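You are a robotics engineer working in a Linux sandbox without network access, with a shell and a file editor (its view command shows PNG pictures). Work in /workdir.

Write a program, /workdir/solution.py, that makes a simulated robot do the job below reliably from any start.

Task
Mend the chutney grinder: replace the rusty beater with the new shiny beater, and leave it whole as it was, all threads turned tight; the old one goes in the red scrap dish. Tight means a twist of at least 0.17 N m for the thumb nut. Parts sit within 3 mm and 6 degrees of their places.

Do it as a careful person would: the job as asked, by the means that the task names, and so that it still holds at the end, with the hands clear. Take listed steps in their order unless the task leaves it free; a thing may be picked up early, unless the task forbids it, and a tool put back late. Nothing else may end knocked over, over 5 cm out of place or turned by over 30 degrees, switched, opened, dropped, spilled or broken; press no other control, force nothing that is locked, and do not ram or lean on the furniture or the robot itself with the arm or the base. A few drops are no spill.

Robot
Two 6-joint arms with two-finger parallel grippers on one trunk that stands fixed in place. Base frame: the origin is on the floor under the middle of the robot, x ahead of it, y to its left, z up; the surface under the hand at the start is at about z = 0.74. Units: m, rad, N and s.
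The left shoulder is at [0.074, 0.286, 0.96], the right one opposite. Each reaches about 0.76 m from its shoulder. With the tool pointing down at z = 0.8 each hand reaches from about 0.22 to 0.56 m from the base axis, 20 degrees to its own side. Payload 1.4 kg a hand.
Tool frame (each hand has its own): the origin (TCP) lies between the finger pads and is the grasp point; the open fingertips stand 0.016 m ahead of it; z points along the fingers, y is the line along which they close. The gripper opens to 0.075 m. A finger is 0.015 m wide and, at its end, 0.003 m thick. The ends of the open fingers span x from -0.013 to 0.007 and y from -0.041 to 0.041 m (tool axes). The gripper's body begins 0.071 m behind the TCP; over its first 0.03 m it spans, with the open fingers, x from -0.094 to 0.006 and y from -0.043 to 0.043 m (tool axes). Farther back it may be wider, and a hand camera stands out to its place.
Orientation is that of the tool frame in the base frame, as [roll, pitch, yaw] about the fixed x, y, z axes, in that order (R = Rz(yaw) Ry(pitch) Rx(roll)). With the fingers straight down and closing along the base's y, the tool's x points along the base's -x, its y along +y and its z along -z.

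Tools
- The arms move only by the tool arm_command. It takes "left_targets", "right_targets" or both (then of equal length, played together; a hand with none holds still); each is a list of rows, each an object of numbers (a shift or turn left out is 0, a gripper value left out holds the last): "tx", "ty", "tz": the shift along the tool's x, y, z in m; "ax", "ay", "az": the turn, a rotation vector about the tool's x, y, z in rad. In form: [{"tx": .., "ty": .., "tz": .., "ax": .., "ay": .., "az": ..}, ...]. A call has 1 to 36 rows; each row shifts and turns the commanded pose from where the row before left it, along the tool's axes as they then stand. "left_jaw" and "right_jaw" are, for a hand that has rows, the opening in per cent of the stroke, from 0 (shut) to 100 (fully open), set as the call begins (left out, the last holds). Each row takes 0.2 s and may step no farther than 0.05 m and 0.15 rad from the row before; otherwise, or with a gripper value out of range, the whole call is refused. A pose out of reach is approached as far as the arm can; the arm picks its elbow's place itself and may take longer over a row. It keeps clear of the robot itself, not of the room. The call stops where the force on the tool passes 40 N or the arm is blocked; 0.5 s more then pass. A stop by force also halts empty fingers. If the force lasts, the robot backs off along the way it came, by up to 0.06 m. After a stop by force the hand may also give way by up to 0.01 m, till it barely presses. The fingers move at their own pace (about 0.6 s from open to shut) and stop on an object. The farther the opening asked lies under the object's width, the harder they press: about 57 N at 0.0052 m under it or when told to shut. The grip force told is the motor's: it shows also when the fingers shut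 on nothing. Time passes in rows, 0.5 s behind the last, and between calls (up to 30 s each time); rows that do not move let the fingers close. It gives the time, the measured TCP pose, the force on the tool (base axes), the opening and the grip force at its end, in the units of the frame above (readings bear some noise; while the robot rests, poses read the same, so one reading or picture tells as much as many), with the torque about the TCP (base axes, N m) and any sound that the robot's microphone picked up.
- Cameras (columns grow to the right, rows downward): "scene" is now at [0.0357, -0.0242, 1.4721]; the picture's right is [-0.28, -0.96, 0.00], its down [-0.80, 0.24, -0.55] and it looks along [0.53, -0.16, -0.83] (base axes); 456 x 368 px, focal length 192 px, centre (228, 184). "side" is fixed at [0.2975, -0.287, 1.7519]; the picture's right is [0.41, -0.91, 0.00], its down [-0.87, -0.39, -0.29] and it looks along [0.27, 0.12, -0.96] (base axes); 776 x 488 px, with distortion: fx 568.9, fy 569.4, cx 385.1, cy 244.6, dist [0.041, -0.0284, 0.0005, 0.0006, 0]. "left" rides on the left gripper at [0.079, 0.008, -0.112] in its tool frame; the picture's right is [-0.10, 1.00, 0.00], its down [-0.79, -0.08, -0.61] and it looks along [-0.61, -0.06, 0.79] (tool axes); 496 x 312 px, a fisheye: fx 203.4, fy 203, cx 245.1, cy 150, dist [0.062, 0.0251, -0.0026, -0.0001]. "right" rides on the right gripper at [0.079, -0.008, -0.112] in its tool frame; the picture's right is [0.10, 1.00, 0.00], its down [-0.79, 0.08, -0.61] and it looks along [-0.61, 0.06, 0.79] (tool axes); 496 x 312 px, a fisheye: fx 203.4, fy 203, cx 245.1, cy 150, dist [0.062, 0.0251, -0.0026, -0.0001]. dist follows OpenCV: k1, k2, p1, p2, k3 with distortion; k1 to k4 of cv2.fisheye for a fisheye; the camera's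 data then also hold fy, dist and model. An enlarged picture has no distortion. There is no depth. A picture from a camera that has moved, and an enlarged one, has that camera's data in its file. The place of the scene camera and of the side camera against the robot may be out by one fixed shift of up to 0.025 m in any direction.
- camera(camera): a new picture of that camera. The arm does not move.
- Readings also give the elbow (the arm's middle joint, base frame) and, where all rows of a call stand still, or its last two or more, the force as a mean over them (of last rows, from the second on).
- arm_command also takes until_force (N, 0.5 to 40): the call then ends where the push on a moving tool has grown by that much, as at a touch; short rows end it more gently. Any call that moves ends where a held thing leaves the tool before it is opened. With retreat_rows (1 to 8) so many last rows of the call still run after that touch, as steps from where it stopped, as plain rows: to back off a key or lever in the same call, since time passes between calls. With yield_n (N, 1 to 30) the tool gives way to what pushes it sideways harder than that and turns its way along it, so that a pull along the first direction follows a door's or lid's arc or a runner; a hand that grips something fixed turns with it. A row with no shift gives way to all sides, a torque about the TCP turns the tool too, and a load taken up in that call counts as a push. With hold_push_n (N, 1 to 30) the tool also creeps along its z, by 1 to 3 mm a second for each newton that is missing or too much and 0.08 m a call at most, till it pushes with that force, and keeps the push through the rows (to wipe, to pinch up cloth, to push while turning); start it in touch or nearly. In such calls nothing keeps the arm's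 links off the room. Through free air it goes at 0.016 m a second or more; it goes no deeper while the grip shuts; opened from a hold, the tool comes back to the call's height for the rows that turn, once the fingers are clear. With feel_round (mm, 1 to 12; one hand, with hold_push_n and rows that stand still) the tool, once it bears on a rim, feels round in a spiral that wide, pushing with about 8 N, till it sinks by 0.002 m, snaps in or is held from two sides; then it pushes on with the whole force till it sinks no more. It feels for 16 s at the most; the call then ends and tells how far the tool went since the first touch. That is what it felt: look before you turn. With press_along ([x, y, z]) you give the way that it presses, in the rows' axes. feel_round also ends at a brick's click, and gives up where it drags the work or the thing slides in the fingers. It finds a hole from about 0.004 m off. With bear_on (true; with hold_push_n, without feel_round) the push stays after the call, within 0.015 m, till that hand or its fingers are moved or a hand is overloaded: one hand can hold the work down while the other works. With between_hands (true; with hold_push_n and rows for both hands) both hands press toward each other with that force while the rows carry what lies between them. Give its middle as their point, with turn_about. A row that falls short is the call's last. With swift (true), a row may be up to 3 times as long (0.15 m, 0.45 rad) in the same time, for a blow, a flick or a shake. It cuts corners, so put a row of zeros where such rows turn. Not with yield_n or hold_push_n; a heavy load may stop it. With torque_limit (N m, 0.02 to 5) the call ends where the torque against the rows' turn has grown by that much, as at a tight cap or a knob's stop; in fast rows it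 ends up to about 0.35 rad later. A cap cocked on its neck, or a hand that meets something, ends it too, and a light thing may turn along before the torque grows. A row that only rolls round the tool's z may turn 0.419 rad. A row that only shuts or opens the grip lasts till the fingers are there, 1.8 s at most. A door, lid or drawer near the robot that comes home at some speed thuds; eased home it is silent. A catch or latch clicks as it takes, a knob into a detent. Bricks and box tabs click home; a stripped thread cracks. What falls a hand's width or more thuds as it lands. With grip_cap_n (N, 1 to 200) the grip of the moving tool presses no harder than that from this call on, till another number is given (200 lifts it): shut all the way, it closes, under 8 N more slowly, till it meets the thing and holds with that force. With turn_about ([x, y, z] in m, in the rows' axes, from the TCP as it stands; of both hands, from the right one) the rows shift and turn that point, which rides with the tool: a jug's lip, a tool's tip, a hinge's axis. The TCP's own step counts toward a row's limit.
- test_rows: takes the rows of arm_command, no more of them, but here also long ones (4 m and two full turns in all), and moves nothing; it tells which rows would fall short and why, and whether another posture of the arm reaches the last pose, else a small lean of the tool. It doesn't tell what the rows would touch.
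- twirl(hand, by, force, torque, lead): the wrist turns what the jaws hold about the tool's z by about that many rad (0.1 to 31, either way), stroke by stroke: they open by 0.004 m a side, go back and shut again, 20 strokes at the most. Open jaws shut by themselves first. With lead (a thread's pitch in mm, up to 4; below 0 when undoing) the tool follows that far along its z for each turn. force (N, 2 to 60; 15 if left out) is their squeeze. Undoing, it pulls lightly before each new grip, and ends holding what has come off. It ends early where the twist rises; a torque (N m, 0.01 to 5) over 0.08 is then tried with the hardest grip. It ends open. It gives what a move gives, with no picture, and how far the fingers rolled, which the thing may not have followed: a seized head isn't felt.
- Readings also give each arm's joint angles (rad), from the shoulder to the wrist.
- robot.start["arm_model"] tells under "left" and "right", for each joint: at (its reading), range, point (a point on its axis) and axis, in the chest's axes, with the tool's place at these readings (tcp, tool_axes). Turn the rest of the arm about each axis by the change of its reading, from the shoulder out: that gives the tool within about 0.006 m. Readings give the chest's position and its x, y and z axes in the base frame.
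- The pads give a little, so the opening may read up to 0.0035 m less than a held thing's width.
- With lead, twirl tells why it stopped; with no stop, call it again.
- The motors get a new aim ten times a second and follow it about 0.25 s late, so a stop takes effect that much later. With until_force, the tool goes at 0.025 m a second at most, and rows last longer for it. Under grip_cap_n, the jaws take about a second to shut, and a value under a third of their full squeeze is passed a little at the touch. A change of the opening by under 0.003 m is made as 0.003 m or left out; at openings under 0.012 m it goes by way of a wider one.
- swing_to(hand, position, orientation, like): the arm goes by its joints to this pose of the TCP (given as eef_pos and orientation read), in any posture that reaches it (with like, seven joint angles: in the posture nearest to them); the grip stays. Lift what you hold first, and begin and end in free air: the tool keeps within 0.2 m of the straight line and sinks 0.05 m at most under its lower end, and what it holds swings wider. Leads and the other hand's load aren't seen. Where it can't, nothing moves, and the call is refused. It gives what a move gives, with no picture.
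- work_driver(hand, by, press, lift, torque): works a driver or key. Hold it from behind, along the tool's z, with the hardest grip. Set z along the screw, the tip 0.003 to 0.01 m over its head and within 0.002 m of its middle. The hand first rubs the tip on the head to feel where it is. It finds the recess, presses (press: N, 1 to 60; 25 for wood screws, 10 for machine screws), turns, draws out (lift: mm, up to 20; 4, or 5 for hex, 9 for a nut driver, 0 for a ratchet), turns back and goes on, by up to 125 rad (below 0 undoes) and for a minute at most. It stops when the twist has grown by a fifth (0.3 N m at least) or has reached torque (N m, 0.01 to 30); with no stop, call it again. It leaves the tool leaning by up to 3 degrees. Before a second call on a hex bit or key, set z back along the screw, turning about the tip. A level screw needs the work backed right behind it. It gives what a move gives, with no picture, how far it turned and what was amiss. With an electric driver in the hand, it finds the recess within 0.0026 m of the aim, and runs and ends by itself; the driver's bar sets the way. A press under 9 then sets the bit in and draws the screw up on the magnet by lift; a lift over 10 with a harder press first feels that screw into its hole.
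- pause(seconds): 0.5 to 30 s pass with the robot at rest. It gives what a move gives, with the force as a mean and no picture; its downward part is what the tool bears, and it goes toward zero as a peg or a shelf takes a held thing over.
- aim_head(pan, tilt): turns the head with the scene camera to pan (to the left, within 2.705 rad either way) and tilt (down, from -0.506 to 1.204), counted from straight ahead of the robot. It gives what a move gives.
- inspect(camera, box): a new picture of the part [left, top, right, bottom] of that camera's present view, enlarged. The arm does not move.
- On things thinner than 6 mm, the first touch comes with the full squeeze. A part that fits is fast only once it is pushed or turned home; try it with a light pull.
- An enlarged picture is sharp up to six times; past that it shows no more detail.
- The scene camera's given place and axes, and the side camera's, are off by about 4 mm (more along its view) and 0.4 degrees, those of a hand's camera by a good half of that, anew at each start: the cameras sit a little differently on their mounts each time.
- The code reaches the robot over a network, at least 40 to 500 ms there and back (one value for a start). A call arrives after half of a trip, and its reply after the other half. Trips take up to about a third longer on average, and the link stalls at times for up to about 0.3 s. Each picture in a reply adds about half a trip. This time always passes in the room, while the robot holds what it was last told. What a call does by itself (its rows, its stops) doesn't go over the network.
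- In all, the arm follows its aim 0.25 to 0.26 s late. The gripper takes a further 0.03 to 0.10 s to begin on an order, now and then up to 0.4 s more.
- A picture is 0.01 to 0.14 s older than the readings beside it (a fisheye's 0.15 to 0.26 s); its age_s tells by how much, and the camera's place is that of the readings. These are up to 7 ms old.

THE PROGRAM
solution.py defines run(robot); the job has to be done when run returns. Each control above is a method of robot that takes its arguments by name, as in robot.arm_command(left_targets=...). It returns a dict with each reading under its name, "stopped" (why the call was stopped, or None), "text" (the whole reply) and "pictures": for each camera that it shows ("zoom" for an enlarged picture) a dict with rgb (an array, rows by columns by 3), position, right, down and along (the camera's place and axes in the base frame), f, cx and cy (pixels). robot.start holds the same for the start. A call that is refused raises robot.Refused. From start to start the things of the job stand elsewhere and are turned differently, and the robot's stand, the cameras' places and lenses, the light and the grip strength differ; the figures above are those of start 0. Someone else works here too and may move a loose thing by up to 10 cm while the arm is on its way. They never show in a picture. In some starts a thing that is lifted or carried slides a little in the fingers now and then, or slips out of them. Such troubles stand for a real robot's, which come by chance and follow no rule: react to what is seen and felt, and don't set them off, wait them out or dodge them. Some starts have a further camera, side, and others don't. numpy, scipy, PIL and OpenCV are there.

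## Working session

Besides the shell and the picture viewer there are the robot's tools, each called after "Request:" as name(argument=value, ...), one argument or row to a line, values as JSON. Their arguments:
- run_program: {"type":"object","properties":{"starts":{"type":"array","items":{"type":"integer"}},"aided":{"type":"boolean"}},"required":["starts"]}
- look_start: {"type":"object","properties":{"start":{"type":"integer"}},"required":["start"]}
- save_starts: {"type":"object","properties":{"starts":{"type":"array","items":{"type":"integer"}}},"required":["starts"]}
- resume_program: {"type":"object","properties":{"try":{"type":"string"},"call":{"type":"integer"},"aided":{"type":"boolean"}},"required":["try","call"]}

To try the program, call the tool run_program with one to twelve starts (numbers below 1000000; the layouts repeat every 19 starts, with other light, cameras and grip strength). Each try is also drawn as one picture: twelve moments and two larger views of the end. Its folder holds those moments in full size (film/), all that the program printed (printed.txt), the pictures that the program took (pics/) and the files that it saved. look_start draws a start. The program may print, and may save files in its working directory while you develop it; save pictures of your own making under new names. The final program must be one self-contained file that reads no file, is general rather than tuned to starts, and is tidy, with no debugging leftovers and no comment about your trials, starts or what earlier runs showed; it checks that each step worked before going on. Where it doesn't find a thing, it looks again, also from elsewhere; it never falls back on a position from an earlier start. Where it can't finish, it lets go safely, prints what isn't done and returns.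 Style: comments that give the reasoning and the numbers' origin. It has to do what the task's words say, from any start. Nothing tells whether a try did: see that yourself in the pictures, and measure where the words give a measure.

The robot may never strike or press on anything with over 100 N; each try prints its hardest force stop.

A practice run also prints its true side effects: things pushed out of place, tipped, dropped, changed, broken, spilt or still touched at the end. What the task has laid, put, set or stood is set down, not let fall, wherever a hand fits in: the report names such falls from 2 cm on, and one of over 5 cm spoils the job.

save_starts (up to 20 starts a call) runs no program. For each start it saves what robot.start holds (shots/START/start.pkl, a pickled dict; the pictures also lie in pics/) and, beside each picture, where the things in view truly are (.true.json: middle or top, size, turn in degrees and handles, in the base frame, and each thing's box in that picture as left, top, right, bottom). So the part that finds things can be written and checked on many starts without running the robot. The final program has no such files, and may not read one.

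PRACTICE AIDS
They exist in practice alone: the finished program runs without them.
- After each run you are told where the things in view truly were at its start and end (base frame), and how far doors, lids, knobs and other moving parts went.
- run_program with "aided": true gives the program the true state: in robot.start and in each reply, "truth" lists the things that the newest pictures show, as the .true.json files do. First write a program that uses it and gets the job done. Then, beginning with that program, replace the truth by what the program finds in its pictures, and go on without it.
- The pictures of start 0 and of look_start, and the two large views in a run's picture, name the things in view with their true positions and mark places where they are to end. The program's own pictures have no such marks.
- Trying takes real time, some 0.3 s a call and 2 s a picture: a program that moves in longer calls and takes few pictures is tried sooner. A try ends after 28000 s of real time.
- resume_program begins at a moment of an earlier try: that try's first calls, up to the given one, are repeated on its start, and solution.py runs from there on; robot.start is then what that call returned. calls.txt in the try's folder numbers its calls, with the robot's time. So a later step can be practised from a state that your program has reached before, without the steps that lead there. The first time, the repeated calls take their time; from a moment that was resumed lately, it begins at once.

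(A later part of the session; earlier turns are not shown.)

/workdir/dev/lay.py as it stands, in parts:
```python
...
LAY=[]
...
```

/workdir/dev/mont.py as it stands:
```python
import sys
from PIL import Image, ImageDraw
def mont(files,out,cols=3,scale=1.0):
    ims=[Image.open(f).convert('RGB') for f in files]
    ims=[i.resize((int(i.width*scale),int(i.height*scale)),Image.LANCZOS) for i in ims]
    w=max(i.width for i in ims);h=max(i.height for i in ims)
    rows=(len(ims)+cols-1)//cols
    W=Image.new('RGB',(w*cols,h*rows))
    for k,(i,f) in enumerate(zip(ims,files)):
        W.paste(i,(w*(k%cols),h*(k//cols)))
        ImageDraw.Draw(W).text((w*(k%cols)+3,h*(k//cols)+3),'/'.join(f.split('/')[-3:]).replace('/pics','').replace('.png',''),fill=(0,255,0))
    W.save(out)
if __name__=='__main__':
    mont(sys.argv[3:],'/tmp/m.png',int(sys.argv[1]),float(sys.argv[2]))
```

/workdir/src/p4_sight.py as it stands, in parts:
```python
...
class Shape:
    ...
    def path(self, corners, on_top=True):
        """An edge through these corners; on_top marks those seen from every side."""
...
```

```bash
cd /workdir && cat src/p4_sight.py src/p5_shapes.py
```

```text
# ---------------------------------------------------------------- finding things by their edges

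def blocked(eye, points, solid):
    """Whether a convex solid (rows of normal and offset, normal . x <= offset) hides each point."""
    start = solid[:, 3] - solid[:, :3] @ eye
    closing = (points - eye) @ solid[:, :3].T
    share = start / np.where(np.abs(closing) < 1e-12, 1e-12, closing)
    enters = np.where(closing < 0, share, 0).max(-1)
    leaves = np.where(closing >= 0, share, 1).min(-1)
    return enters < leaves


def gripper_solids(opening):
    """The gripper's body and fingers in the tool's axes, about 1 mm larger than they are.

    A finger is a wedge, straight on the camera's side and flaring at 45 degrees on the far side;
    it thickens slowly at first, then fast.
    """
    gap = opening / 2
    solids = [[[0, 0, 1, -0.065], [1, 0, 0, 0.01], [-1, 0, 0, 0.07], [0, 1, 0, 0.048], [0, -1, 0, 0.048]]]
    for s in (1, -1):
        wedge = [[0, 0, 1, 0.0165], [1, 0, 0, 0.0065], [-1, 0, 1, 0.021], [0, -s, 0, 0.0003 - gap]]
        solids += [wedge + [[0, s, 0.2, gap + 0.0072]], wedge + [[0, s, 0.52, gap + 0.004], [0, s, 0, gap + 0.027]]]
    return [np.array(solid) for solid in solids]


def edge_field(image, blur):
    """Edges as complex numbers of twice their normal's angle, about 1 on a clean edge of any contrast."""
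    image = cv2.GaussianBlur(np.log(image + 25.0, dtype=np.float32), (0, 0), blur)
    slope = (cv2.Sobel(image, -1, 1, 0, scale=0.125) + 1j * cv2.Sobel(image, -1, 0, 1, scale=0.125)) * blur
    energy = (np.abs(slope) ** 2).sum(-1)
    # Dividing by the energy round about keeps each edge's peak and plays down busy reflections;
    # 0.015 is about the slope that the cameras' grain makes.
    return (slope ** 2).sum(-1) / (0.5 * energy + cv2.GaussianBlur(energy, (0, 0), 2.5 * blur) + 0.015 ** 2)


class Sheet:
    """A level piece of the room, as pictures look when they are laid flat on it (rows y, columns x)."""

    def __init__(self, low, high, step):
        self.step = step
        self.x, self.y = (np.arange(a, b + step / 2, step) for a, b in zip(low[:2], high[:2]))

    def points(self, z):
        return np.stack(np.broadcast_arrays(self.x[None, :], self.y[:, None], z), -1)

    def lay(self, view, z):
        """The picture on the level z, and where it shows that level."""
        points = self.points(z)
        pixels = view.project(points)
        shown = view.shows(points, pixels)
        distance = np.linalg.norm(points[shown] - view.p, axis=-1).mean() if shown.any() else 1.0
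        blur = max(0.35 * self.step * view.f[0] / distance, 0.4)
        return view.sample(cv2.GaussianBlur(view.rgb.astype(np.float32), (0, 0), blur), pixels), shown

    def edges(self, views, z):
        """The views' mean edge field on the level z; near views count most."""
        total, weights = 0, 0
        for view in views:
            image, shown = self.lay(view, z)
            sharpness = (view.f[0] * self.step / np.linalg.norm(self.points(z) - view.p, axis=-1)) ** 2
            weight = ndimage.binary_erosion(shown, iterations=2) * np.minimum(sharpness, 2)
            total, weights = total + weight * edge_field(image, 1.0), weights + weight
        return (total / (weights + 0.15 * np.max(weights) + 1e-6)).astype(np.complex64)


class Shape:
    """A thing's edges in its own axes (z up from its foot), and the solids that hide them."""

    def __init__(self, spacing, yaws=1, period=2 * np.pi):
        self.spacing = spacing                          # between edge points
        self.yaws = np.arange(yaws) * period / yaws     # the turns that a search tries
        self.points, self.tangents, self.on_top = np.zeros((0, 3)), np.zeros((0, 3)), np.zeros(0, bool)
        self.walls, self.solids = [], []

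    def path(self, corners, on_top=True):
        """An edge through these corners; on_top marks those seen from every side."""
        corners = np.array(corners, float)
        length = np.r_[0, np.cumsum(np.linalg.norm(np.diff(corners, axis=0), axis=1))]
        count = max(int(length[-1] / self.spacing), 2)
        at = (np.arange(count) + 0.5) * length[-1] / count
        points, ahead = (np.stack([np.interp(s, length, c) for c in corners.T], 1) for s in (at, at + 1e-6))
        self.points = np.r_[self.points, points]
        self.tangents = np.r_[self.tangents, (ahead - points) / 1e-6]
        self.on_top = np.r_[self.on_top, np.full(count, on_top)]
        return self

    def ring(self, radius, z, on_top=True):
        return self.path([radius * heading(a) + z * UP for a in np.linspace(0, 2 * np.pi, 121)], on_top)

    def cylinder(self, radius, low, high):
        """An upright wall: it has two outlines, and hides what is behind it."""
        self.walls.append((radius, low, high))
        sides = [[*heading(a), 0.96 * radius] for a in np.arange(16) * np.pi / 8]
        self.solids.append(np.array(sides + [[0, 0, 1, high - 0.0003], [0, 0, -1, -low - 0.0003]]))
        return self

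    def block(self, low, high):
        self.solids.append(np.c_[np.r_[np.eye(3), -np.eye(3)], np.r_[high, np.negative(low)] - 0.0003])
        return self

    def seen_from(self, eye):
        points, tangents = [self.points], [self.tangents]
        for radius, low, high in self.walls:
            if np.hypot(*eye[:2]) > 1.5 * radius:
                heights = np.arange(low + self.spacing / 2, high, self.spacing)[:, None] * UP
                for s in (1, -1):
                    side = np.arctan2(eye[1], eye[0]) + s * np.arccos(radius / np.hypot(*eye[:2]))
                    points.append(radius * heading(side) + heights)
                    tangents.append(UP + 0 * heights)
        points, tangents = np.concatenate(points), np.concatenate(tangents)
        seen = np.ones(len(points), bool)
        for solid in self.solids:
            seen &= ~blocked(eye, points, solid)
        return points[seen], tangents[seen]


class Sighting:
    """Where a thing is (its foot p and its axes R), and how well its edges fit there (0 to about 1)."""

    def __init__(self, p, R, fit=0.0):
        self.p, self.R, self.fit = np.array(p, float), R, fit

    @property
    def yaw(self):
        return np.arctan2(self.R[1, 0] - self.R[0, 1], self.R[0, 0] + self.R[1, 1])

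    @property
    def tilt(self):
        return np.arccos(np.clip(self.R[2, 2], -1, 1))


def edge_profiles(shape, view, p, R, nudge, reach):
    """Across each visible edge point: offsets, the edge strength there, and how the offset grows
    with the pose and with a nudge of the picture (in rad). Offsets count in widths of the blur."""
    points, tangents = shape.seen_from((view.p - p) @ R)
    arms, tangents = points @ R.T, tangents @ R.T
    pixels = view.project(p + arms)
    shown = view.shows(p + arms, pixels)
    arms, tangents, pixels = arms[shown], tangents[shown], pixels[shown]
    by_shift = np.stack([view.project(p + arms + 1e-5 * axis) - pixels for axis in np.eye(3)], -1) / 1e-5
    normal = np.einsum("nij,nj->ni", by_shift, tangents) @ [[0, 1], [-1, 0]]
    normal /= np.linalg.norm(normal, axis=1, keepdims=True) + 1e-9
    slope = np.einsum("ni,nij->nj", normal, by_shift)
    scale = view.f[0] / np.linalg.norm(p - view.p)
    blur = float(np.clip(np.round(0.3 * shape.spacing * scale) * 0.4, 0.8, 2.0))
    if blur not in view.fields:
        field = edge_field(view.rgb, blur)
        view.fields[blur] = np.stack([field.real, field.imag], -1).astype(np.float32)
    offsets = np.linspace(-1, 1, 41) * (reach * scale + 3 * blur)
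    across = (pixels + nudge * view.f)[:, None] + offsets[:, None] * normal[:, None]
    strength = np.maximum((view.sample(view.fields[blur], across) @ [1, 1j] * (normal @ [1, -1j])[:, None] ** 2).real, 0)
    return offsets / blur + 0 * strength, strength, np.c_[slope, np.cross(arms, slope)] / blur, normal * view.f / blur


def refine(shape, views, start, spread, reach):
    """Pulls a sighting onto the edges in the views.

    spread tells how far it may be off (x, y, z, then the three turns); reach is how far round each
    edge point the search goes. Each point is drawn to the edges near it, over a narrowing range.
    The gears' play leaves each picture out by about 0.003 rad, so each may shift by itself too.
    """
    spread = np.r_[spread, np.full(2 * len(views), 0.003 if len(views) > 1 else 1e-6)]
    p, R, x = start.p, start.R, np.zeros(len(spread))
    for share in (1.0, 0.5, 0.2, 0.0):
        parts = [edge_profiles(shape, view, p, R, x[6 + 2 * i:8 + 2 * i], share * reach) for i, view in enumerate(views)]
        offsets, strength, by_pose, by_nudge = zip(*parts)
        offsets, strength = np.concatenate(offsets), np.concatenate(strength)
        slopes = np.c_[np.concatenate(by_pose), block_diag(*by_nudge)]
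        if len(slopes) < 15:
            return Sighting(start.p, start.R)
        step = np.zeros(len(x))
        for narrow in (0.5, 0.5, 0.35, 0.35, 0.25, 0.25):
            width = np.maximum(narrow * offsets[:, -1], 1.0)
            pull = strength ** 3 * np.exp(-0.5 * ((offsets - (slopes @ step)[:, None]) / width[:, None]) ** 2)
            target = (pull * offsets).sum(1) / (pull.sum(1) + 1e-9)
            # Neighbouring points err alike, so each counts for less than its own width would say.
            weight = 0.3 * pull.max(1) / (pull.max(1) + 0.1) / width ** 2
            normal = slopes.T @ (weight[:, None] * slopes) + np.diag(spread ** -2.0)
            step = np.linalg.solve(normal, slopes.T @ (weight * target) - x / spread ** 2)
        x += step
        p, R = start.p + x[:3], turn(x[3:6]) @ start.R
    near = np.abs(offsets - (slopes @ step)[:, None]) < 0.6
    found = Sighting(p, R, float((strength * near).max(1).sum() / (len(slopes) + 10)))
    found.nudges = x[6:].reshape(-1, 2)  # DEV
    return found


def search(shape, views, sheet, z, yaws=None, count=4):
    """The places on the sheet where an upright thing with its foot on the level z fits best."""
    yaws = shape.yaws if yaws is None else yaws
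    points, tangents = shape.points[shape.on_top], shape.tangents[shape.on_top]
    levels = np.rint(points[:, 2] / (1.5 * sheet.step))
    half = int(np.hypot(points[:, 0], points[:, 1]).max() / sheet.step) + 1
    scores = np.zeros((len(yaws), len(sheet.y), len(sheet.x)), np.float32)
    for level in np.unique(levels):
        here = levels == level
        edges = sheet.edges(views, z + points[here, 2].mean())
        for score, yaw in zip(scores, yaws):
            cells = np.rint((points[here] @ rot_z(yaw).T)[:, 1::-1] / sheet.step).astype(int) + half
            pattern = np.zeros((2 * half + 1, 2 * half + 1), np.complex64)
            np.add.at(pattern, tuple(cells.T), -(tangents[here] @ rot_z(yaw).T @ [1, 1j, 0]) ** 2)
            for part in (np.real, np.imag):
                score += cv2.filter2D(np.ascontiguousarray(part(edges)), -1, np.ascontiguousarray(part(pattern)),
                                      borderType=cv2.BORDER_CONSTANT)
    peaks = np.argwhere(scores == ndimage.maximum_filter(scores, (3, 5, 5), mode=("wrap", "nearest", "nearest")))
    peaks = peaks[np.argsort(-scores[tuple(peaks.T)])[:count]]
    return [Sighting([sheet.x[j], sheet.y[i], z], rot_z(yaws[k]), scores[k, i, j] / len(points)) for k, i, j in peaks]


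# ---------------------------------------------------------------- the things' shapes
# All sizes are in metres and were measured from enlarged pictures taken all round each thing.

def oblong(x0, x1, half_width, z):
    """Three sides of a rectangle, open toward x0."""
    return [(x0, half_width, z), (x1, half_width, z), (x1, -half_width, z), (x0, -half_width, z)]


def rounded_square(half_x, half_y, radius, z):
    corners = [np.array([sx * (half_x - radius), sy * (half_y - radius), z]) + radius * heading(i * np.pi / 2 + a)
               for i, (sx, sy) in enumerate(((1, 1), (-1, 1), (-1, -1), (1, -1))) for a in np.linspace(0, np.pi / 2, 7)]
    return corners + corners[:1]


def add_nut(shape, z):
    return shape.ring(0.010, z + 0.018).ring(0.0118, z + 0.016).ring(0.0118, z + 0.0045, False).cylinder(
        0.0118, z + 0.0045, z + 0.016)


def add_bush(shape, radius, z, height):
    """The collar and the beater's hub: a tube with an 8.7 mm bore and chamfered edges."""
    top = z + height
    shape.ring(radius, top - 0.0008).ring(0.00435, top - 0.0012).ring(0.005, top + 0.0002)
    return shape.cylinder(radius, z, top - 0.0008)


def add_blades(shape):
    """Two flat bars, 68 x 8 x 3 mm; the low one lies along x."""
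    for quarter in range(4):
        z, spin = (0.0035, 0.0085)[quarter % 2], rot_z(quarter * np.pi / 2)
        shape.path(oblong(0.009, 0.0338, 0.0038, z + 0.0008) @ spin.T)
        shape.path(oblong(0.009, 0.0338, 0.0038, z - 0.0010) @ spin.T, False)
    return shape.block((-0.034, -0.0039, 0.002), (0.034, 0.0039, 0.0044)).block((-0.0039, -0.034, 0.007), (0.0039, 0.034, 0.0094))


def add_stud(shape, bare_from):
    return shape.ring(0.003, 0.040).ring(0.004, 0.0387).cylinder(0.004, bare_from, 0.0387)


def add_lid(shape, z):
    """The clear lid shows by its rim, its dark gasket, the tab (along x) and the fin."""
    shape.ring(0.0622, z + 0.0084).ring(0.0546, z + 0.0044).ring(0.0506, z + 0.0056)
    shape.path(oblong(0.062, 0.096, 0.015, z + 0.009))
    for y in (0.007, -0.007):
        shape.path([(-0.018, y, z + 0.034), (0.018, y, z + 0.034)], False)
    return shape


def add_jar(shape):
    """The jar's body and handle (along x), without the rim."""
    shape.path(oblong(0.062, 0.114, 0.011, 0.107))
    shape.ring(0.0695, 0.004, False).cylinder(0.0695, 0.002, 0.008).cylinder(0.055, 0.06, 0.104)
    return shape


LID_SEAT, STUD_FOOT = 0.104, 0.050      # heights in the jar: the lid's foot, the flange under the beater
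BEATER_HEIGHT, COLLAR_HEIGHT, NUT_HEIGHT = 0.018, 0.010, 0.018

NUT = add_nut(Shape(0.001), 0)
COLLAR = add_bush(Shape(0.001), 0.010, 0, COLLAR_HEIGHT).ring(0.010, 0.0002, False)
BEATER = add_blades(add_bush(Shape(0.0013, 36, np.pi), 0.009, 0, BEATER_HEIGHT))
STUD = add_stud(Shape(0.0008), 0).ring(0.010, 0).cylinder(0.010, -0.005, 0)
LID = add_lid(Shape(0.003, 90), 0)
CLOSED_JAR = add_jar(add_lid(Shape(0.003, 90), LID_SEAT))
OPEN_JAR = add_jar(Shape(0.003, 90).ring(0.0582, 0.1085).ring(0.0552, 0.1095))
TRAY = Shape(0.006, 45, np.pi).path(rounded_square(0.125, 0.1175, 0.02, 0.014))
DISH = Shape(0.003, 18, np.pi / 2).path(rounded_square(0.0525, 0.0525, 0.01, 0.021))
```

```bash
cd /workdir && cat dev/ov.py dev/e12.py dev/e11.py dev/e10.py dev/e9.py dev/e8.py dev/e7.py dev/lay.py dev/o.sh dev/vm.py; ls runs | tail -40; ls; ls shots/0 shots/0/pics; cat shots/0/pics/*side.true.json | head -c 3000
```

```text
import sys; sys.path.insert(0,'/workdir/dev')
from lib import *
from PIL import Image
from mont import mont
def V(run,*ns):
    import glob
    d=sorted(glob.glob('/workdir/runs/%s*'%run))[-1]
    return [load_view(d+'/views/%03d.pkl'%n) for n in ns]
_K=[0]
def nudged(views,s):
    import copy
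    out=[]
    for v,n in zip(views,s.nudges):
        w=copy.copy(v);w.c=v.c+n*v.f;out.append(w)
    return out
def overlay(shape,v,s,gain=1.3,crop=None,up=1):
    im=np.clip(v.rgb.astype(float)*gain,0,255).astype(np.uint8)
    P=np.zeros((0,3))
    if shape is not None:
        P,_=shape.seen_from((v.p-s.p)@s.R);P=s.p+P@s.R.T
    px=v.project(P);ok=v.shows(P,px)
    if crop:
        c=v.project(s.p+s.R[:,2]*crop[1]);h=int(crop[0]*v.f[0]/np.linalg.norm(s.p-v.p));o=np.rint(c-h).astype(int);up=496/(2*h)
        im=cv2.warpAffine(im,np.array([[up,0,-o[0]*up+up/2-.5],[0,up,-o[1]*up+up/2-.5]]),(496,496),flags=cv2.INTER_CUBIC);px=(px-o)*up
    for u in px[ok]: cv2.circle(im,tuple(np.rint((u-0.5)*8).astype(int)),9,(0,255,0),-1,cv2.LINE_AA,3)
    _K[0]+=1;f='/tmp/ov%d.png'%_K[0];Image.fromarray(im).save(f);return f
def rzmap(views,s,rs,zs,blur=1.2,half=None):
    out=np.zeros((len(zs),len(rs)));a=np.linspace(0,2*np.pi,90,endpoint=False);cnt=0
    for v in views:
        F=edge_field(v.rgb,blur);F=np.stack([F.real,F.imag],-1).astype(np.float32)
        U=np.stack([np.cos(a),np.sin(a),0*a],1);T=np.stack([-np.sin(a),np.cos(a),0*a],1)
        P=s.p+(rs[None,:,None,None]*U+zs[:,None,None,None]*UP)@s.R.T
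        px=v.project(P);t=v.project(P+1e-5*T@s.R.T)-px;t=t@[1,1j];t/=abs(t)
        ok=v.shows(P,px)
        e=v.sample(F,px)@[1,1j];out+=(ok*np.maximum((-e*np.conj(t)**2).real,0)).sum(-1);cnt=cnt+ok.sum(-1)
    return out/np.maximum(cnt,30)
def show_rz(M,rs,zs,name,thr=0.3):
    pk=np.argwhere((M==ndimage.maximum_filter(M,5))&(M>thr));pk=sorted(pk,key=lambda k:-M[tuple(k)])[:10]
    print(name,' '.join('(r%.1f z%.1f %.2f)'%(rs[j]*1e3,zs[i]*1e3,M[i,j]) for i,j in pk))
    f='/tmp/rz_%s.png'%name;Image.fromarray(np.clip(M*300,0,255).astype(np.uint8)[::-1]).resize((len(rs)*400//len(zs),400),Image.NEAREST).save(f);return f
FREE=np.array([.003,.003,.003,.02,.02,.1])

def go(name,shape,views,near,z,rad,rs=None,zs=None,spread=FREE,step=0.0005,crop=None,fs=None,gs=None,pick=slice(1,4,2),gain=1.3):
    near=np.array(near);t=time.time()
    c=search(shape,views,Sheet(near-rad,near+rad,step),z,count=3);t1=time.time()
    r=[refine(shape,views,s,spread,3*step) for s in c]
    s=max(r,key=lambda s:s.fit);print(name,[round(float(x.fit),2) for x in c],'->',s.p,np.degrees([s.yaw,s.tilt]).round(1),[round(x.fit,2) for x in r],'%.1f %.1f'%(t1-t,time.time()-t1),'nudge',np.abs(s.nudges).max().round(4))
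    views=nudged(views,s)
    if rs is not None: gs.append(show_rz(rzmap(views,s,rs,zs),rs,zs,name))
    if fs is not None: fs.extend(overlay(shape,v,s,crop=crop,gain=gain) for v in views[pick])
    s.views=views
    return s
A=lambda a,b,d=0.2:np.arange(a,b,d)*1e-3
def run(robot):
    L,R=resume_arms(robot,'/workdir/runs/008_start5/cal.pkl','020_start5')
    R.reset();R.grip(0.05)
    T=truth(robot)
    for n,t in T.items(): dbg(n,t.get('centre'),t.get('yaw'))
    def around(P,h,rad,tag,yaws=(-1.8,-1.1,-0.4,0.4,1.1,1.8),lean=0):
        P=np.array(P);az=R.azimuth(P);dbg(tag)
        R.move(at_height(R.p,0.90))
        R.move(at_height(P,0.90),down(az+yaws[0],lean))
        for y in yaws:
            if R.margin(P+h*UP,down(az+y,lean))>0:
                R.move(P+h*UP,down(az+y,lean),rest=1);R.look(P,rad)
    around([0.3915,-0.0715,0.815],0.065,0.02,'stud',(-1.8,-1.2,-0.6,0,0.5))
    around([0.3915,-0.0715,0.85],0.07,0.1,'rim',(-1.8,-1.2,-0.6,0,0.5))
    around([0.4744,-0.26,0.753],0.06,0.02,'nut')
    around([0.4356,-0.2557,0.75],0.06,0.02,'collar')
    around([0.32,-0.27,0.752],0.06,0.045,'rusty')
    around(np.array(T['chutney jar lid']['centre'])*[1,1,0]+[0,0,0.755],0.09,0.1,'lid')
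    R.move(at_height(R.p,0.90));R.park()
    for jar,yaw in (((0.41,-0.09),2.3),((0.41,-0.09),2.1),((0.39,-0.065),2.35),((0.45,-0.09),2.35)):
        for lean in (1.05,1.2,1.3):
            for z in (0.82,0.88):
                p=at_height(np.array([*jar,0])+0.11*heading(yaw),z);Q=down(yaw+np.pi,lean);q=L.errors.joints_for(p,Q);g=forward('left',q)
                p0,R0=L.command;v=np.r_[R0.T@(g[0]-p0),turn_of(R0.T@g[1])]
                r=robot.test_rows(left_targets=[dict(zip(("tx","ty","tz","ax","ay","az"),map(float,v)))]);dbg(jar,yaw,lean,z,q.round(2),r['text'][:300].replace('\n',' '))
    B=np.array([0.578,-0.145,0.75]);dbg('shiny');az=R.azimuth(B)
    R.move(at_height(R.p,0.90))
    for roll,lean in ((0,0.5),(0,0.8),(-1.0,0.4),(-1.7,0.4),(-1.7,0.7)):
        Q=down(az,lean)@rot_z(roll);p=B-0.07*Q[:,2]
        if R.margin(p,Q)>0:
            R.move(p+0.05*UP,Q);R.move(p,Q,rest=1);R.look(B,0.045)
def run(robot):
    A=cached_arms(robot,'/workdir/runs/008_start18/cal.pkl');L,R=A['left'],A['right']
    L.park();R.park()
    P=np.array([0.42,-0.08,0.90])
    L.swing(np.array([0.42,0.10,0.93]),down(-1.57,0.7),rest=2)
    for y in (0,1.57):
        R.swing(P,down(y),rest=2,jaw=0.03);zoom(L,P+[0,0,0.02],50);zoom(L,P+[0,0,0.08],130);R.look()
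    R.grip(0.075);R.look();R.grip(0.0);R.look();R.grip(0.03)
    L.park()
    B=np.array([0.70,-0.10,0.80]);az=R.azimuth(B)
    R.swing(B+[-0.03,0,0.05],down(az,1.0));R.move(B)
    for z in np.arange(0.785,0.745,-0.003):
        R.move(at_height(B,z),rest=2)
        if R.force[2]>9: break
def run(robot):
    L,R=resume_arms(robot,'/workdir/runs/008_start5/cal.pkl','017_start5')
    tr(robot,'chutney jar lid','chutney jar')
    resync(R,np.array([0.3870,-0.0688,0.882]),R.R);R.settle();R.grip(0.02);R.grip(0,grip_cap_n=20);R.grip(0,grip_cap_n=200);tr(robot,'chutney jar lid','chutney jar')
    for k in range(20):
        R.move(R.p+0.001*UP,rest=2);tr(robot,'chutney jar lid','chutney jar')
        if 'heard' in R.reply['text']+L.reply['text']: break
def resync(a,p=None,Q=None):
    p=a.p if p is None else p;Q=a.R if Q is None else Q
    q=a._joints(p,Q);a.command=forward(a.hand,q);a.p,a.R,a.trim=p,Q,np.zeros(3)
    a.reply=a.robot.swing_to(hand=a.hand,position=[float(v) for v in a.command[0]],orientation=[float(v) for v in Rotation.from_matrix(a.command[1]).as_euler('xyz')],like=a.reply[a.hand+'_joint angles'])
    log_call(a,[1],{'swing':1})
def run(robot):
    L,R=resume_arms(robot,'/workdir/runs/008_start5/cal.pkl','021_start5')
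    J=np.array([0.3915,-0.0715,0])
    resync(R);resync(R,R.p+0.003*UP);resync(R,R.p+[0.005,0,0])
    for off in ([0,0,0],[0.0015,0,0],[0,0.0015,0],[-0.0025,0,0],[0,-0.0025,0],[0.0025,0,0],[0,0.0025,0],[0,0.0035,0],[0,-0.0035,0]):
        dbg('OFF',off)
        R.move(J+off+[0,0,0.862]);R.settle(upright=False);tr(robot,'rusty beater')
        for z in (0.853,0.849,0.845):R.move(J+off+[0,0,z],step=0.002)
        tr(robot,'rusty beater')
        R.move(at_height(R.p,0.866),step=0.008)
def run(robot):
    L,R=resume_arms(robot,'/workdir/runs/008_start5/cal.pkl','019_start5')
    J=np.array([0.3915,-0.0715,0]);az=R.azimuth(J)
    def put(S,z,name,yaw):
        R.move(S+[0,0,0.885],down(yaw));R.move(S+[0,0,z+0.012]);R.move(S+[0,0,z-0.002],step=0.005);tr(robot,name);R.grip(0.034);R.move(S+[0,0,z+0.035]);tr(robot,name);zoom(R,S+[0,0,0.755],35);R.move(S+[0,0,0.885])
    put(np.array([0.475,-0.26,0]),0.744+0.016,'thumb nut',0.6)
    R.move(J+[0,0,0.87],down(az));R.move(J+[0,0,0.845]);R.settle(0.001);R.move(J+[0,0,0.825],step=0.008);R.settle(0.001);zoom(R,J+[0,0,0.815],35);R.grip(0)
    for k in range(4): R.move(R.p+0.003*UP);tr(robot,'sealing collar','chutney jar')
    R.move(J+[0,0,0.875],step=0.01);zoom(R,J+[0,0,0.835],40);R.move(J+[0,0,0.885])
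    put(np.array([0.435,-0.255,0]),0.744+0.017,'sealing collar',0)
    y=np.radians(136-135)
    R.move(J+[0,0,0.87],down(y));zoom(R,J+[0,0,0.805],50);R.move(J+[0,0,0.84],jaw=0.028);R.settle(0.001);R.move(J+[0,0,0.812],step=0.008);R.settle(0.001);R.grip(0);zoom(R,J+[0,0,0.80],55)
    for k in range(4): R.move(R.p+0.003*UP);tr(robot,'rusty beater','chutney jar')
    R.move(J+[0,0,0.86],step=0.01);zoom(R,J+[0,0,0.82],55);R.move(J+[0,0,0.89]);zoom(R,J+[0,0,0.805],25);tr(robot,'rusty beater')
    put(np.array([0.32,-0.27,0]),0.744+0.022,'rusty beater',0)
    B=np.array([0.578,-0.145,0.75])
    R.move(B+[-0.03,0,0.09],down(0.3,0.5));zoom(R,B,45);R.move(B+[-0.05,0,0.035],down(0.3,0.7));zoom(R,B,50)
    R.move(B+[-0.03,0,0.14],down(0.3,0.5));R.move(J+[0,0,0.89],down(y+0.8));zoom(R,J+[0,0,0.805],25);R.move(J+[0,0,0.89],down(y+1.57));zoom(R,J+[0,0,0.805],25)
def jar_truth(robot):
    T=truth(robot);j=T['chutney jar'];y=np.radians(j['yaw'])
    return at_height(np.array(j['centre'])-0.023*heading(y),0),y,T
def take(g,c,y):
    a=g.arm;p,Q=g.pose(c,y)
    a.swing(at_height(p-0.05*Q[:,2],max(0.93,p[2]+0.08)) if not g.on_handle else p-0.06*Q[:,2]+0.04*UP,Q,jaw=0.05)
    a.move(p-0.03*Q[:,2]);a.move(p,step=0.01);a.settle(0.0015);return a.grip(0)
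def run(robot):
    A=cached_arms(robot,'/workdir/runs/008_start5/cal.pkl');L,R=A['left'],A['right']
    L.park();R.park()
    c,y,T=jar_truth(robot);goal=(np.array([0.40,-0.08,0]),np.radians(-225))
    for g,c2,y2 in plan_jar_moves((R,L),(c,y),goal):
        take(g,c,y);a=g.arm
        n=int(abs(y2-y)/0.08)+2
        path=[g.pose(c+(c2-c)*u,y+(y2-y)*u) for u in np.arange(1,n+1)/n]
        path=[(p+0.003*UP,Q) for p,Q in path]
        a.p,a.R=path[-1];a._send(a._rows_through([a._joints(*x) for x in path]))
        truth(robot,('chutney jar',));a.move(a.p-0.003*UP);a.grip(0.045);a.move(a.p-0.035*a.R[:,2]);c,y=c2,y2
    c,y,T=jar_truth(robot);dbg(c,np.degrees(y))
    take(JarGrip(L,True,np.pi,1.05),c,y);truth(robot,('chutney jar',))
    g=max((JarGrip(R,False,f,0) for f in (0,np.pi)),key=lambda g:g.margin(c,y,0.04))
    p,Q=g.pose(c,y);R.move(p+0.03*UP,Q);R.move(p,step=0.01);R.settle();R.grip(0)
    for k in range(10):
        R.move(R.p+0.003*UP)
        if 'pop' in R.reply['text']: break
    R.move(p+0.04*UP);R.look();truth(robot,('chutney jar','chutney jar lid'))
    tr=np.array(T['brass tray']['centre']);S=tr+[0.0,-0.04,0]
    Q2=down(yaw_of(Q)-0.6)
    R.move(at_height(S,0.922),Q2);R.move(at_height(S,0.80));R.move(at_height(S,0.778),step=0.005);truth(robot,('chutney jar','chutney jar lid'))
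    R.grip(0.04);R.move(at_height(S,0.83));R.look();R.move(at_height(S,0.90));R.look();truth(robot,('chutney jar','chutney jar lid'))
    R.move(c+[0,0,0.90],down(R.azimuth(c)));R.look();L.look()
    robot.inspect(camera='scene',box=[150,100,330,260])
    pickle.dump((L.command,L.p,L.R,R.command,R.p,R.R),open('state.pkl','wb'))
import json,glob,numpy as np
LAY=[]
for s in range(19):
    T={}
    for f in glob.glob(f'/workdir/shots/{s}/pics/*.true.json'):
        for t in json.load(open(f))['things']: T[t['name']]=t
    LAY.append(T)
#!/bin/bash
# o.sh [grep pattern]: out.txt of the last run
cd /workdir; d=$(ls -d runs/* | tail -1); echo $d; if [ -n "$1" ]; then grep -E "$1" $d/out.txt | cut -c1-${2:-200}; else cut -c1-200 $d/out.txt; fi; tail -1 $d/calls.txt
# vm.py RUN COLS SCALE n n n : montage of logged views -> /tmp/m.png
import sys,pickle,glob
sys.path.insert(0,'/workdir/dev')
from PIL import Image
from mont import mont
run=sorted(glob.glob('/workdir/runs/%s*'%sys.argv[1]))[-1];fs=[]
for n in sys.argv[4:]:
    d=pickle.load(open(run+'/views/%03d.pkl'%int(n),'rb'));f='/tmp/v%s.png'%n;Image.fromarray(d['rgb']).save(f);fs.append(f)
mont(fs,'/tmp/m.png',int(sys.argv[2]),float(sys.argv[3]))
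002_start0
003_start0
004_start0
005_start0
006_start0
007_start0
008_start0
008_start13
008_start16
008_start18
008_start4
008_start5
009_start4
010_start4
011_start4
012_start4
013_start4
014_start4
015_start4
016_start4
017_start5
018_start5
019_start5
020_start5
021_start5
022_start5
023_start5
024_start5
025_start5
026_start5
027_start5
028_start5
029_start5
030_start5
031_start5
032_start18
033_start5
034_start5
dev
pics
runs
shots
solution.py
src
start0
tab.py
shots/0:
pics
start.pkl

shots/0/pics:
000_left.json
000_left.png
000_left.true.json
000_right.json
000_right.png
000_right.true.json
000_scene.json
000_scene.png
000_scene.true.json
000_side.json
000_side.png
000_side.true.json
{"time_s": 0.0, "things": [{"name": "chutney jar", "centre": [0.44, -0.092, 0.795], "size": [0.186, 0.14, 0.111], "yaw": -46.0, "tilt": 0, "foot_top_z": [0.74, 0.851], "handles": [[0.497, -0.152, 0.817]], "box": [272, 254, 377, 342]}, {"name": "shiny beater", "centre": [0.64, -0.272, 0.749], "size": [0.068, 0.068, 0.018], "yaw": -55.0, "tilt": 0, "foot_top_z": [0.74, 0.758], "box": [444, 222, 480, 257]}, {"name": "sealing collar", "centre": [0.423, -0.076, 0.813], "size": [0.02, 0.019, 0.01], "yaw": -46.0, "tilt": 0, "foot_top_z": [0.808, 0.818]}, {"name": "thumb nut", "centre": [0.423, -0.076, 0.827], "size": [0.024, 0.024, 0.018], "yaw": -46.0, "tilt": 0, "foot_top_z": [0.818, 0.836], "box": [302, 285, 318, 300]}, {"name": "chutney jar lid", "centre": [0.435, -0.088, 0.864], "size": [0.158, 0.124, 0.04], "yaw": -46.0, "tilt": 0, "foot_top_z": [0.844, 0.884], "handles": [[0.423, -0.076, 0.873]], "box": [270, 253, 367, 328]}, {"name": "rusty beater", "centre": [0.423, -0.076, 0.799], "size": [0.068, 0.068, 0.018], "yaw": -46.0, "tilt": 0, "foot_top_z": [0.79, 0.808], "box": [293, 278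, 332, 315]}, {"name": "scrap dish", "top": [0.666, -0.438, 0.744], "size": [0.093, 0.093], "yaw": 180.0}, {"name": "filter lid", "centre": [0.373, 0.162, 0.753], "size": [0.062, 0.062, 0.026], "yaw": -90.0, "tilt": 0, "foot_top_z": [0.74, 0.766], "box": [201, 264, 205, 274]}, {"name": "brass tray", "centre": [0.448, -0.433, 0.748], "size": [0.235, 0.25, 0.016], "yaw": -90.0, "tilt": 0, "foot_top_z": [0.74, 0.756], "box": [454, 285, 594, 470]}, {"name": "filter pot", "centre": [0.473, 0.157, 0.775], "size": [0.056, 0.056, 0.07], "yaw": -90.0, "tilt": 0, "foot_top_z": [0.74, 0.81], "box": [190, 202, 232, 243]}, {"name": "pressing disc", "centre": [0.378, 0.262, 0.769], "size": [0.041, 0.041, 0.059], "yaw": -90.0, "tilt": 0, "foot_top_z": [0.74, 0.799]}, {"name": "pierced cup", "centre": [0.473, 0.262, 0.773], "size": [0.056, 0.056, 0.066], "yaw": -90.0, "tilt": 0, "foot_top_z": [0.74, 0.806], "box": [140, 180, 182, 220]}]}
```

View /workdir/start0/pics/000_side.png

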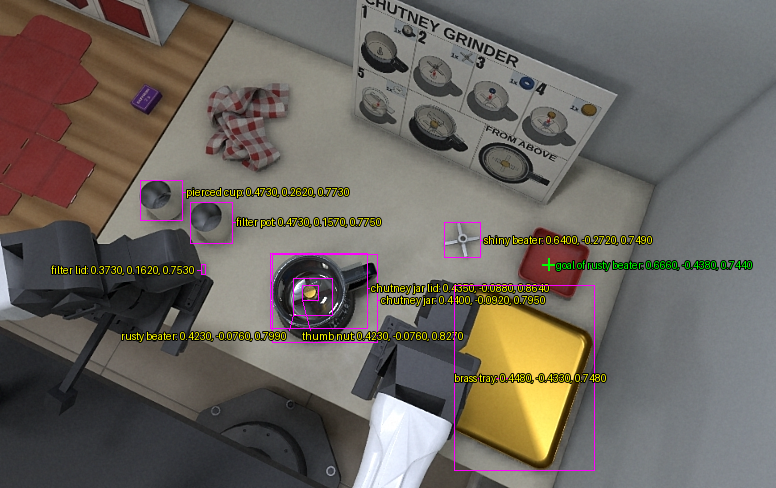

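```bash
cd /workdir && cat > /tmp/l.py <<'E'
import sys; sys.path.insert(0,'dev')
from lay import *
for s,T in enumerate(LAY):
    j=T['chutney jar'];y=np.radians(j['yaw']);c=np.array(j['centre'][:2])-0.023*np.array([np.cos(y),np.sin(y)])
    f=lambda n,k='centre':('(%.3f %.3f y%d)'%(T[n][k][0],T[n][k][1],T[n]['yaw'])) if n in T else '-'
    print(s,'jar (%.3f %.3f y%d)'%(*c,j['yaw']),'shiny',f('shiny beater'),'dish',f('scrap dish','top'),'tray',f('brass tray'),'pot',f('filter pot'),'flid',f('filter lid'),[k for k in T if k not in LAY[0]])
E
python3 /tmp/l.py; cat runs/019_start5/out.txt | cut -c1-220 | tail -5; ls runs/034_start5; cat runs/034_start5/printed.txt | head -20
```

```text
0 jar (0.424 -0.075 y-46) shiny (0.640 -0.272 y-55) dish (0.666 -0.438 y180) tray (0.448 -0.433 y-90) pot (0.473 0.157 y-90) flid (0.373 0.162 y-90) []
1 jar (0.379 -0.097 y-127) shiny (0.643 -0.143 y112) dish (0.798 -0.351 y-158) tray (0.448 -0.383 y-90) pot (0.473 0.207 y-90) flid (0.373 0.212 y-90) []
2 jar (0.488 0.091 y-97) shiny (0.628 0.016 y-153) dish (0.772 -0.342 y-100) tray (0.498 -0.333 y-90) pot (0.523 0.257 y-90) flid (0.423 0.262 y-90) []
3 jar (0.495 0.094 y-72) shiny (0.590 -0.095 y-92) dish (0.733 -0.332 y17) tray (0.448 -0.333 y-90) pot (0.473 0.257 y-90) flid (0.373 0.262 y-90) ['red gift box right front ear', 'red gift box right inner wall', 'red gift box right wall top', 'red gift box right outer wall', 'red gift box front wall']
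4 jar (0.494 0.065 y-110) shiny (0.602 -0.151 y86) dish (0.714 -0.282 y40) tray (0.398 -0.333 y-90) pot (0.423 0.257 y-90) flid (0.323 0.262 y-90) ['red gift box right inner wall', 'red gift box right wall top', 'red gift box right front ear', 'red gift box right outer wall', 'red gift box right back ear']
5 jar (0.388 0.003 y-72) shiny (0.578 -0.137 y-78) dish (0.612 -0.295 y-92) tray (0.398 -0.333 y-90) pot (0.423 0.257 y-90) flid (0.323 0.262 y-90) ['red scrap dish']
6 jar (0.402 -0.025 y-72) shiny (0.629 -0.151 y-149) dish (0.712 -0.321 y12) tray (0.448 -0.333 y-90) pot (0.473 0.257 y-90) flid (0.373 0.262 y-90) ['red gift box right inner wall', 'red gift box right wall top', 'red gift box right front ear', 'red gift box right outer wall', 'red gift box right back ear']
7 jar (0.432 0.072 y-81) shiny (0.624 -0.203 y135) dish (0.683 -0.388 y-86) tray (0.398 -0.333 y-90) pot (0.423 0.257 y-90) flid (0.323 0.262 y-90) ['red gift box right inner wall', 'red gift box right wall top', 'red gift box right front ear', 'red gift box right outer wall']
8 jar (0.374 -0.015 y-83) shiny (0.583 -0.154 y-32) dish (0.643 -0.340 y139) tray (0.398 -0.333 y-90) pot (0.423 0.257 y-90) flid (0.323 0.262 y-90) ['red scrap dish']
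9 jar (0.390 -0.018 y-22) shiny (0.643 -0.168 y109) dish (0.746 -0.330 y-19) tray (0.448 -0.333 y-90) pot (0.473 0.257 y-90) flid (0.373 0.262 y-90) ['red gift box right inner wall', 'red gift box right front ear', 'red gift box right wall top', 'red gift box right outer wall', 'red gift box right back ear']
10 jar (0.426 0.086 y-123) shiny (0.646 -0.256 y-96) dish (0.684 -0.372 y-79) tray (0.398 -0.333 y-90) pot (0.423 0.257 y-90) flid (0.323 0.262 y-90) ['napkin']
11 jar (0.492 0.076 y-54) shiny (0.732 -0.286 y52) dish (0.600 -0.393 y-96) tray (0.398 -0.333 y-90) pot (0.423 0.257 y-90) flid (0.323 0.262 y-90) ['leaflet']
12 jar (0.498 0.106 y-113) shiny (0.535 -0.140 y9) dish (0.713 -0.311 y-156) tray (0.398 -0.333 y-90) pot (0.423 0.257 y-90) flid (0.323 0.262 y-90) ['leaflet', 'napkin']
13 jar (0.442 -0.036 y-107) shiny (0.610 -0.157 y132) dish (0.648 -0.331 y-73) tray (0.398 -0.333 y-90) pot (0.423 0.257 y-90) flid (0.323 0.262 y-90) []
14 jar (0.438 -0.016 y-71) shiny (0.609 -0.167 y109) dish (0.716 -0.322 y-118) tray (0.398 -0.333 y-90) pot (0.423 0.257 y-90) flid (0.323 0.262 y-90) []
15 jar (0.416 -0.005 y-116) shiny (0.635 -0.156 y-130) dish (0.634 -0.379 y-114) tray (0.398 -0.333 y-90) pot (0.423 0.257 y-90) flid (0.323 0.262 y-90) []
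16 jar (0.448 -0.036 y-32) shiny (0.591 -0.266 y2) dish (0.681 -0.388 y-97) tray (0.398 -0.333 y-90) pot (0.423 0.257 y-90) flid (0.323 0.262 y-90) ['red gift box right inner wall', 'red gift box right wall top', 'red gift box right front ear', 'red gift box right outer wall', 'red gift box right back ear']
17 jar (0.415 -0.021 y-78) shiny (0.575 -0.145 y70) dish (0.608 -0.334 y-71) tray (0.398 -0.333 y-90) pot (0.423 0.257 y-90) flid (0.323 0.262 y-90) ['red scrap dish']
18 jar (0.514 0.117 y-79) shiny (0.757 -0.155 y-160) dish (0.791 -0.342 y41) tray (0.498 -0.333 y-90) pot (0.523 0.257 y-90) flid (0.423 0.262 y-90) ['red gift box right front ear', 'red gift box right inner wall', 'red gift box right wall top', 'red gift box right outer wall', 'red gift box front wall']
  . r t287.6 n2  [ 0.3908 -0.0726  0.8576] e [ 0.2  0.2 -2.4] [-0.1 -0.2 -0.5] F [-1.7 -1.4 -2.2] T [ 0.04 -0.04  0.  ] w 0.0227 g 57.9 
  view 1 
  . r t288.7 n2  [ 0.3912 -0.0723  0.8819] e [ 0.6  0.5 -3.1] [-0.1 -0.2 -0.5] F [ 1.   0.4 -2.5] T [-0.01 -0.07  0.02] w 0.0227 g 57.7 
  view 2 
   T nut [0.39, -0.062, 0.875] y147 t1; jar [0.377, -0.046, 0.796] y136 t1; | hand
calls.txt
cmds.pkl
film
film.png
out.txt
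pics
printed.txt
solution.py
views
```

```bash
cd /workdir && python3 - <<'E'
import sys; sys.path.insert(0,'dev')
from mont import mont
import glob
fs=[f'shots/{s}/pics/000_scene.png' for s in (1,2,3,7,10,12,13,16,18)]
mont(fs,'/tmp/m.png',3,1.0)
E
```

```text
(no output)
```

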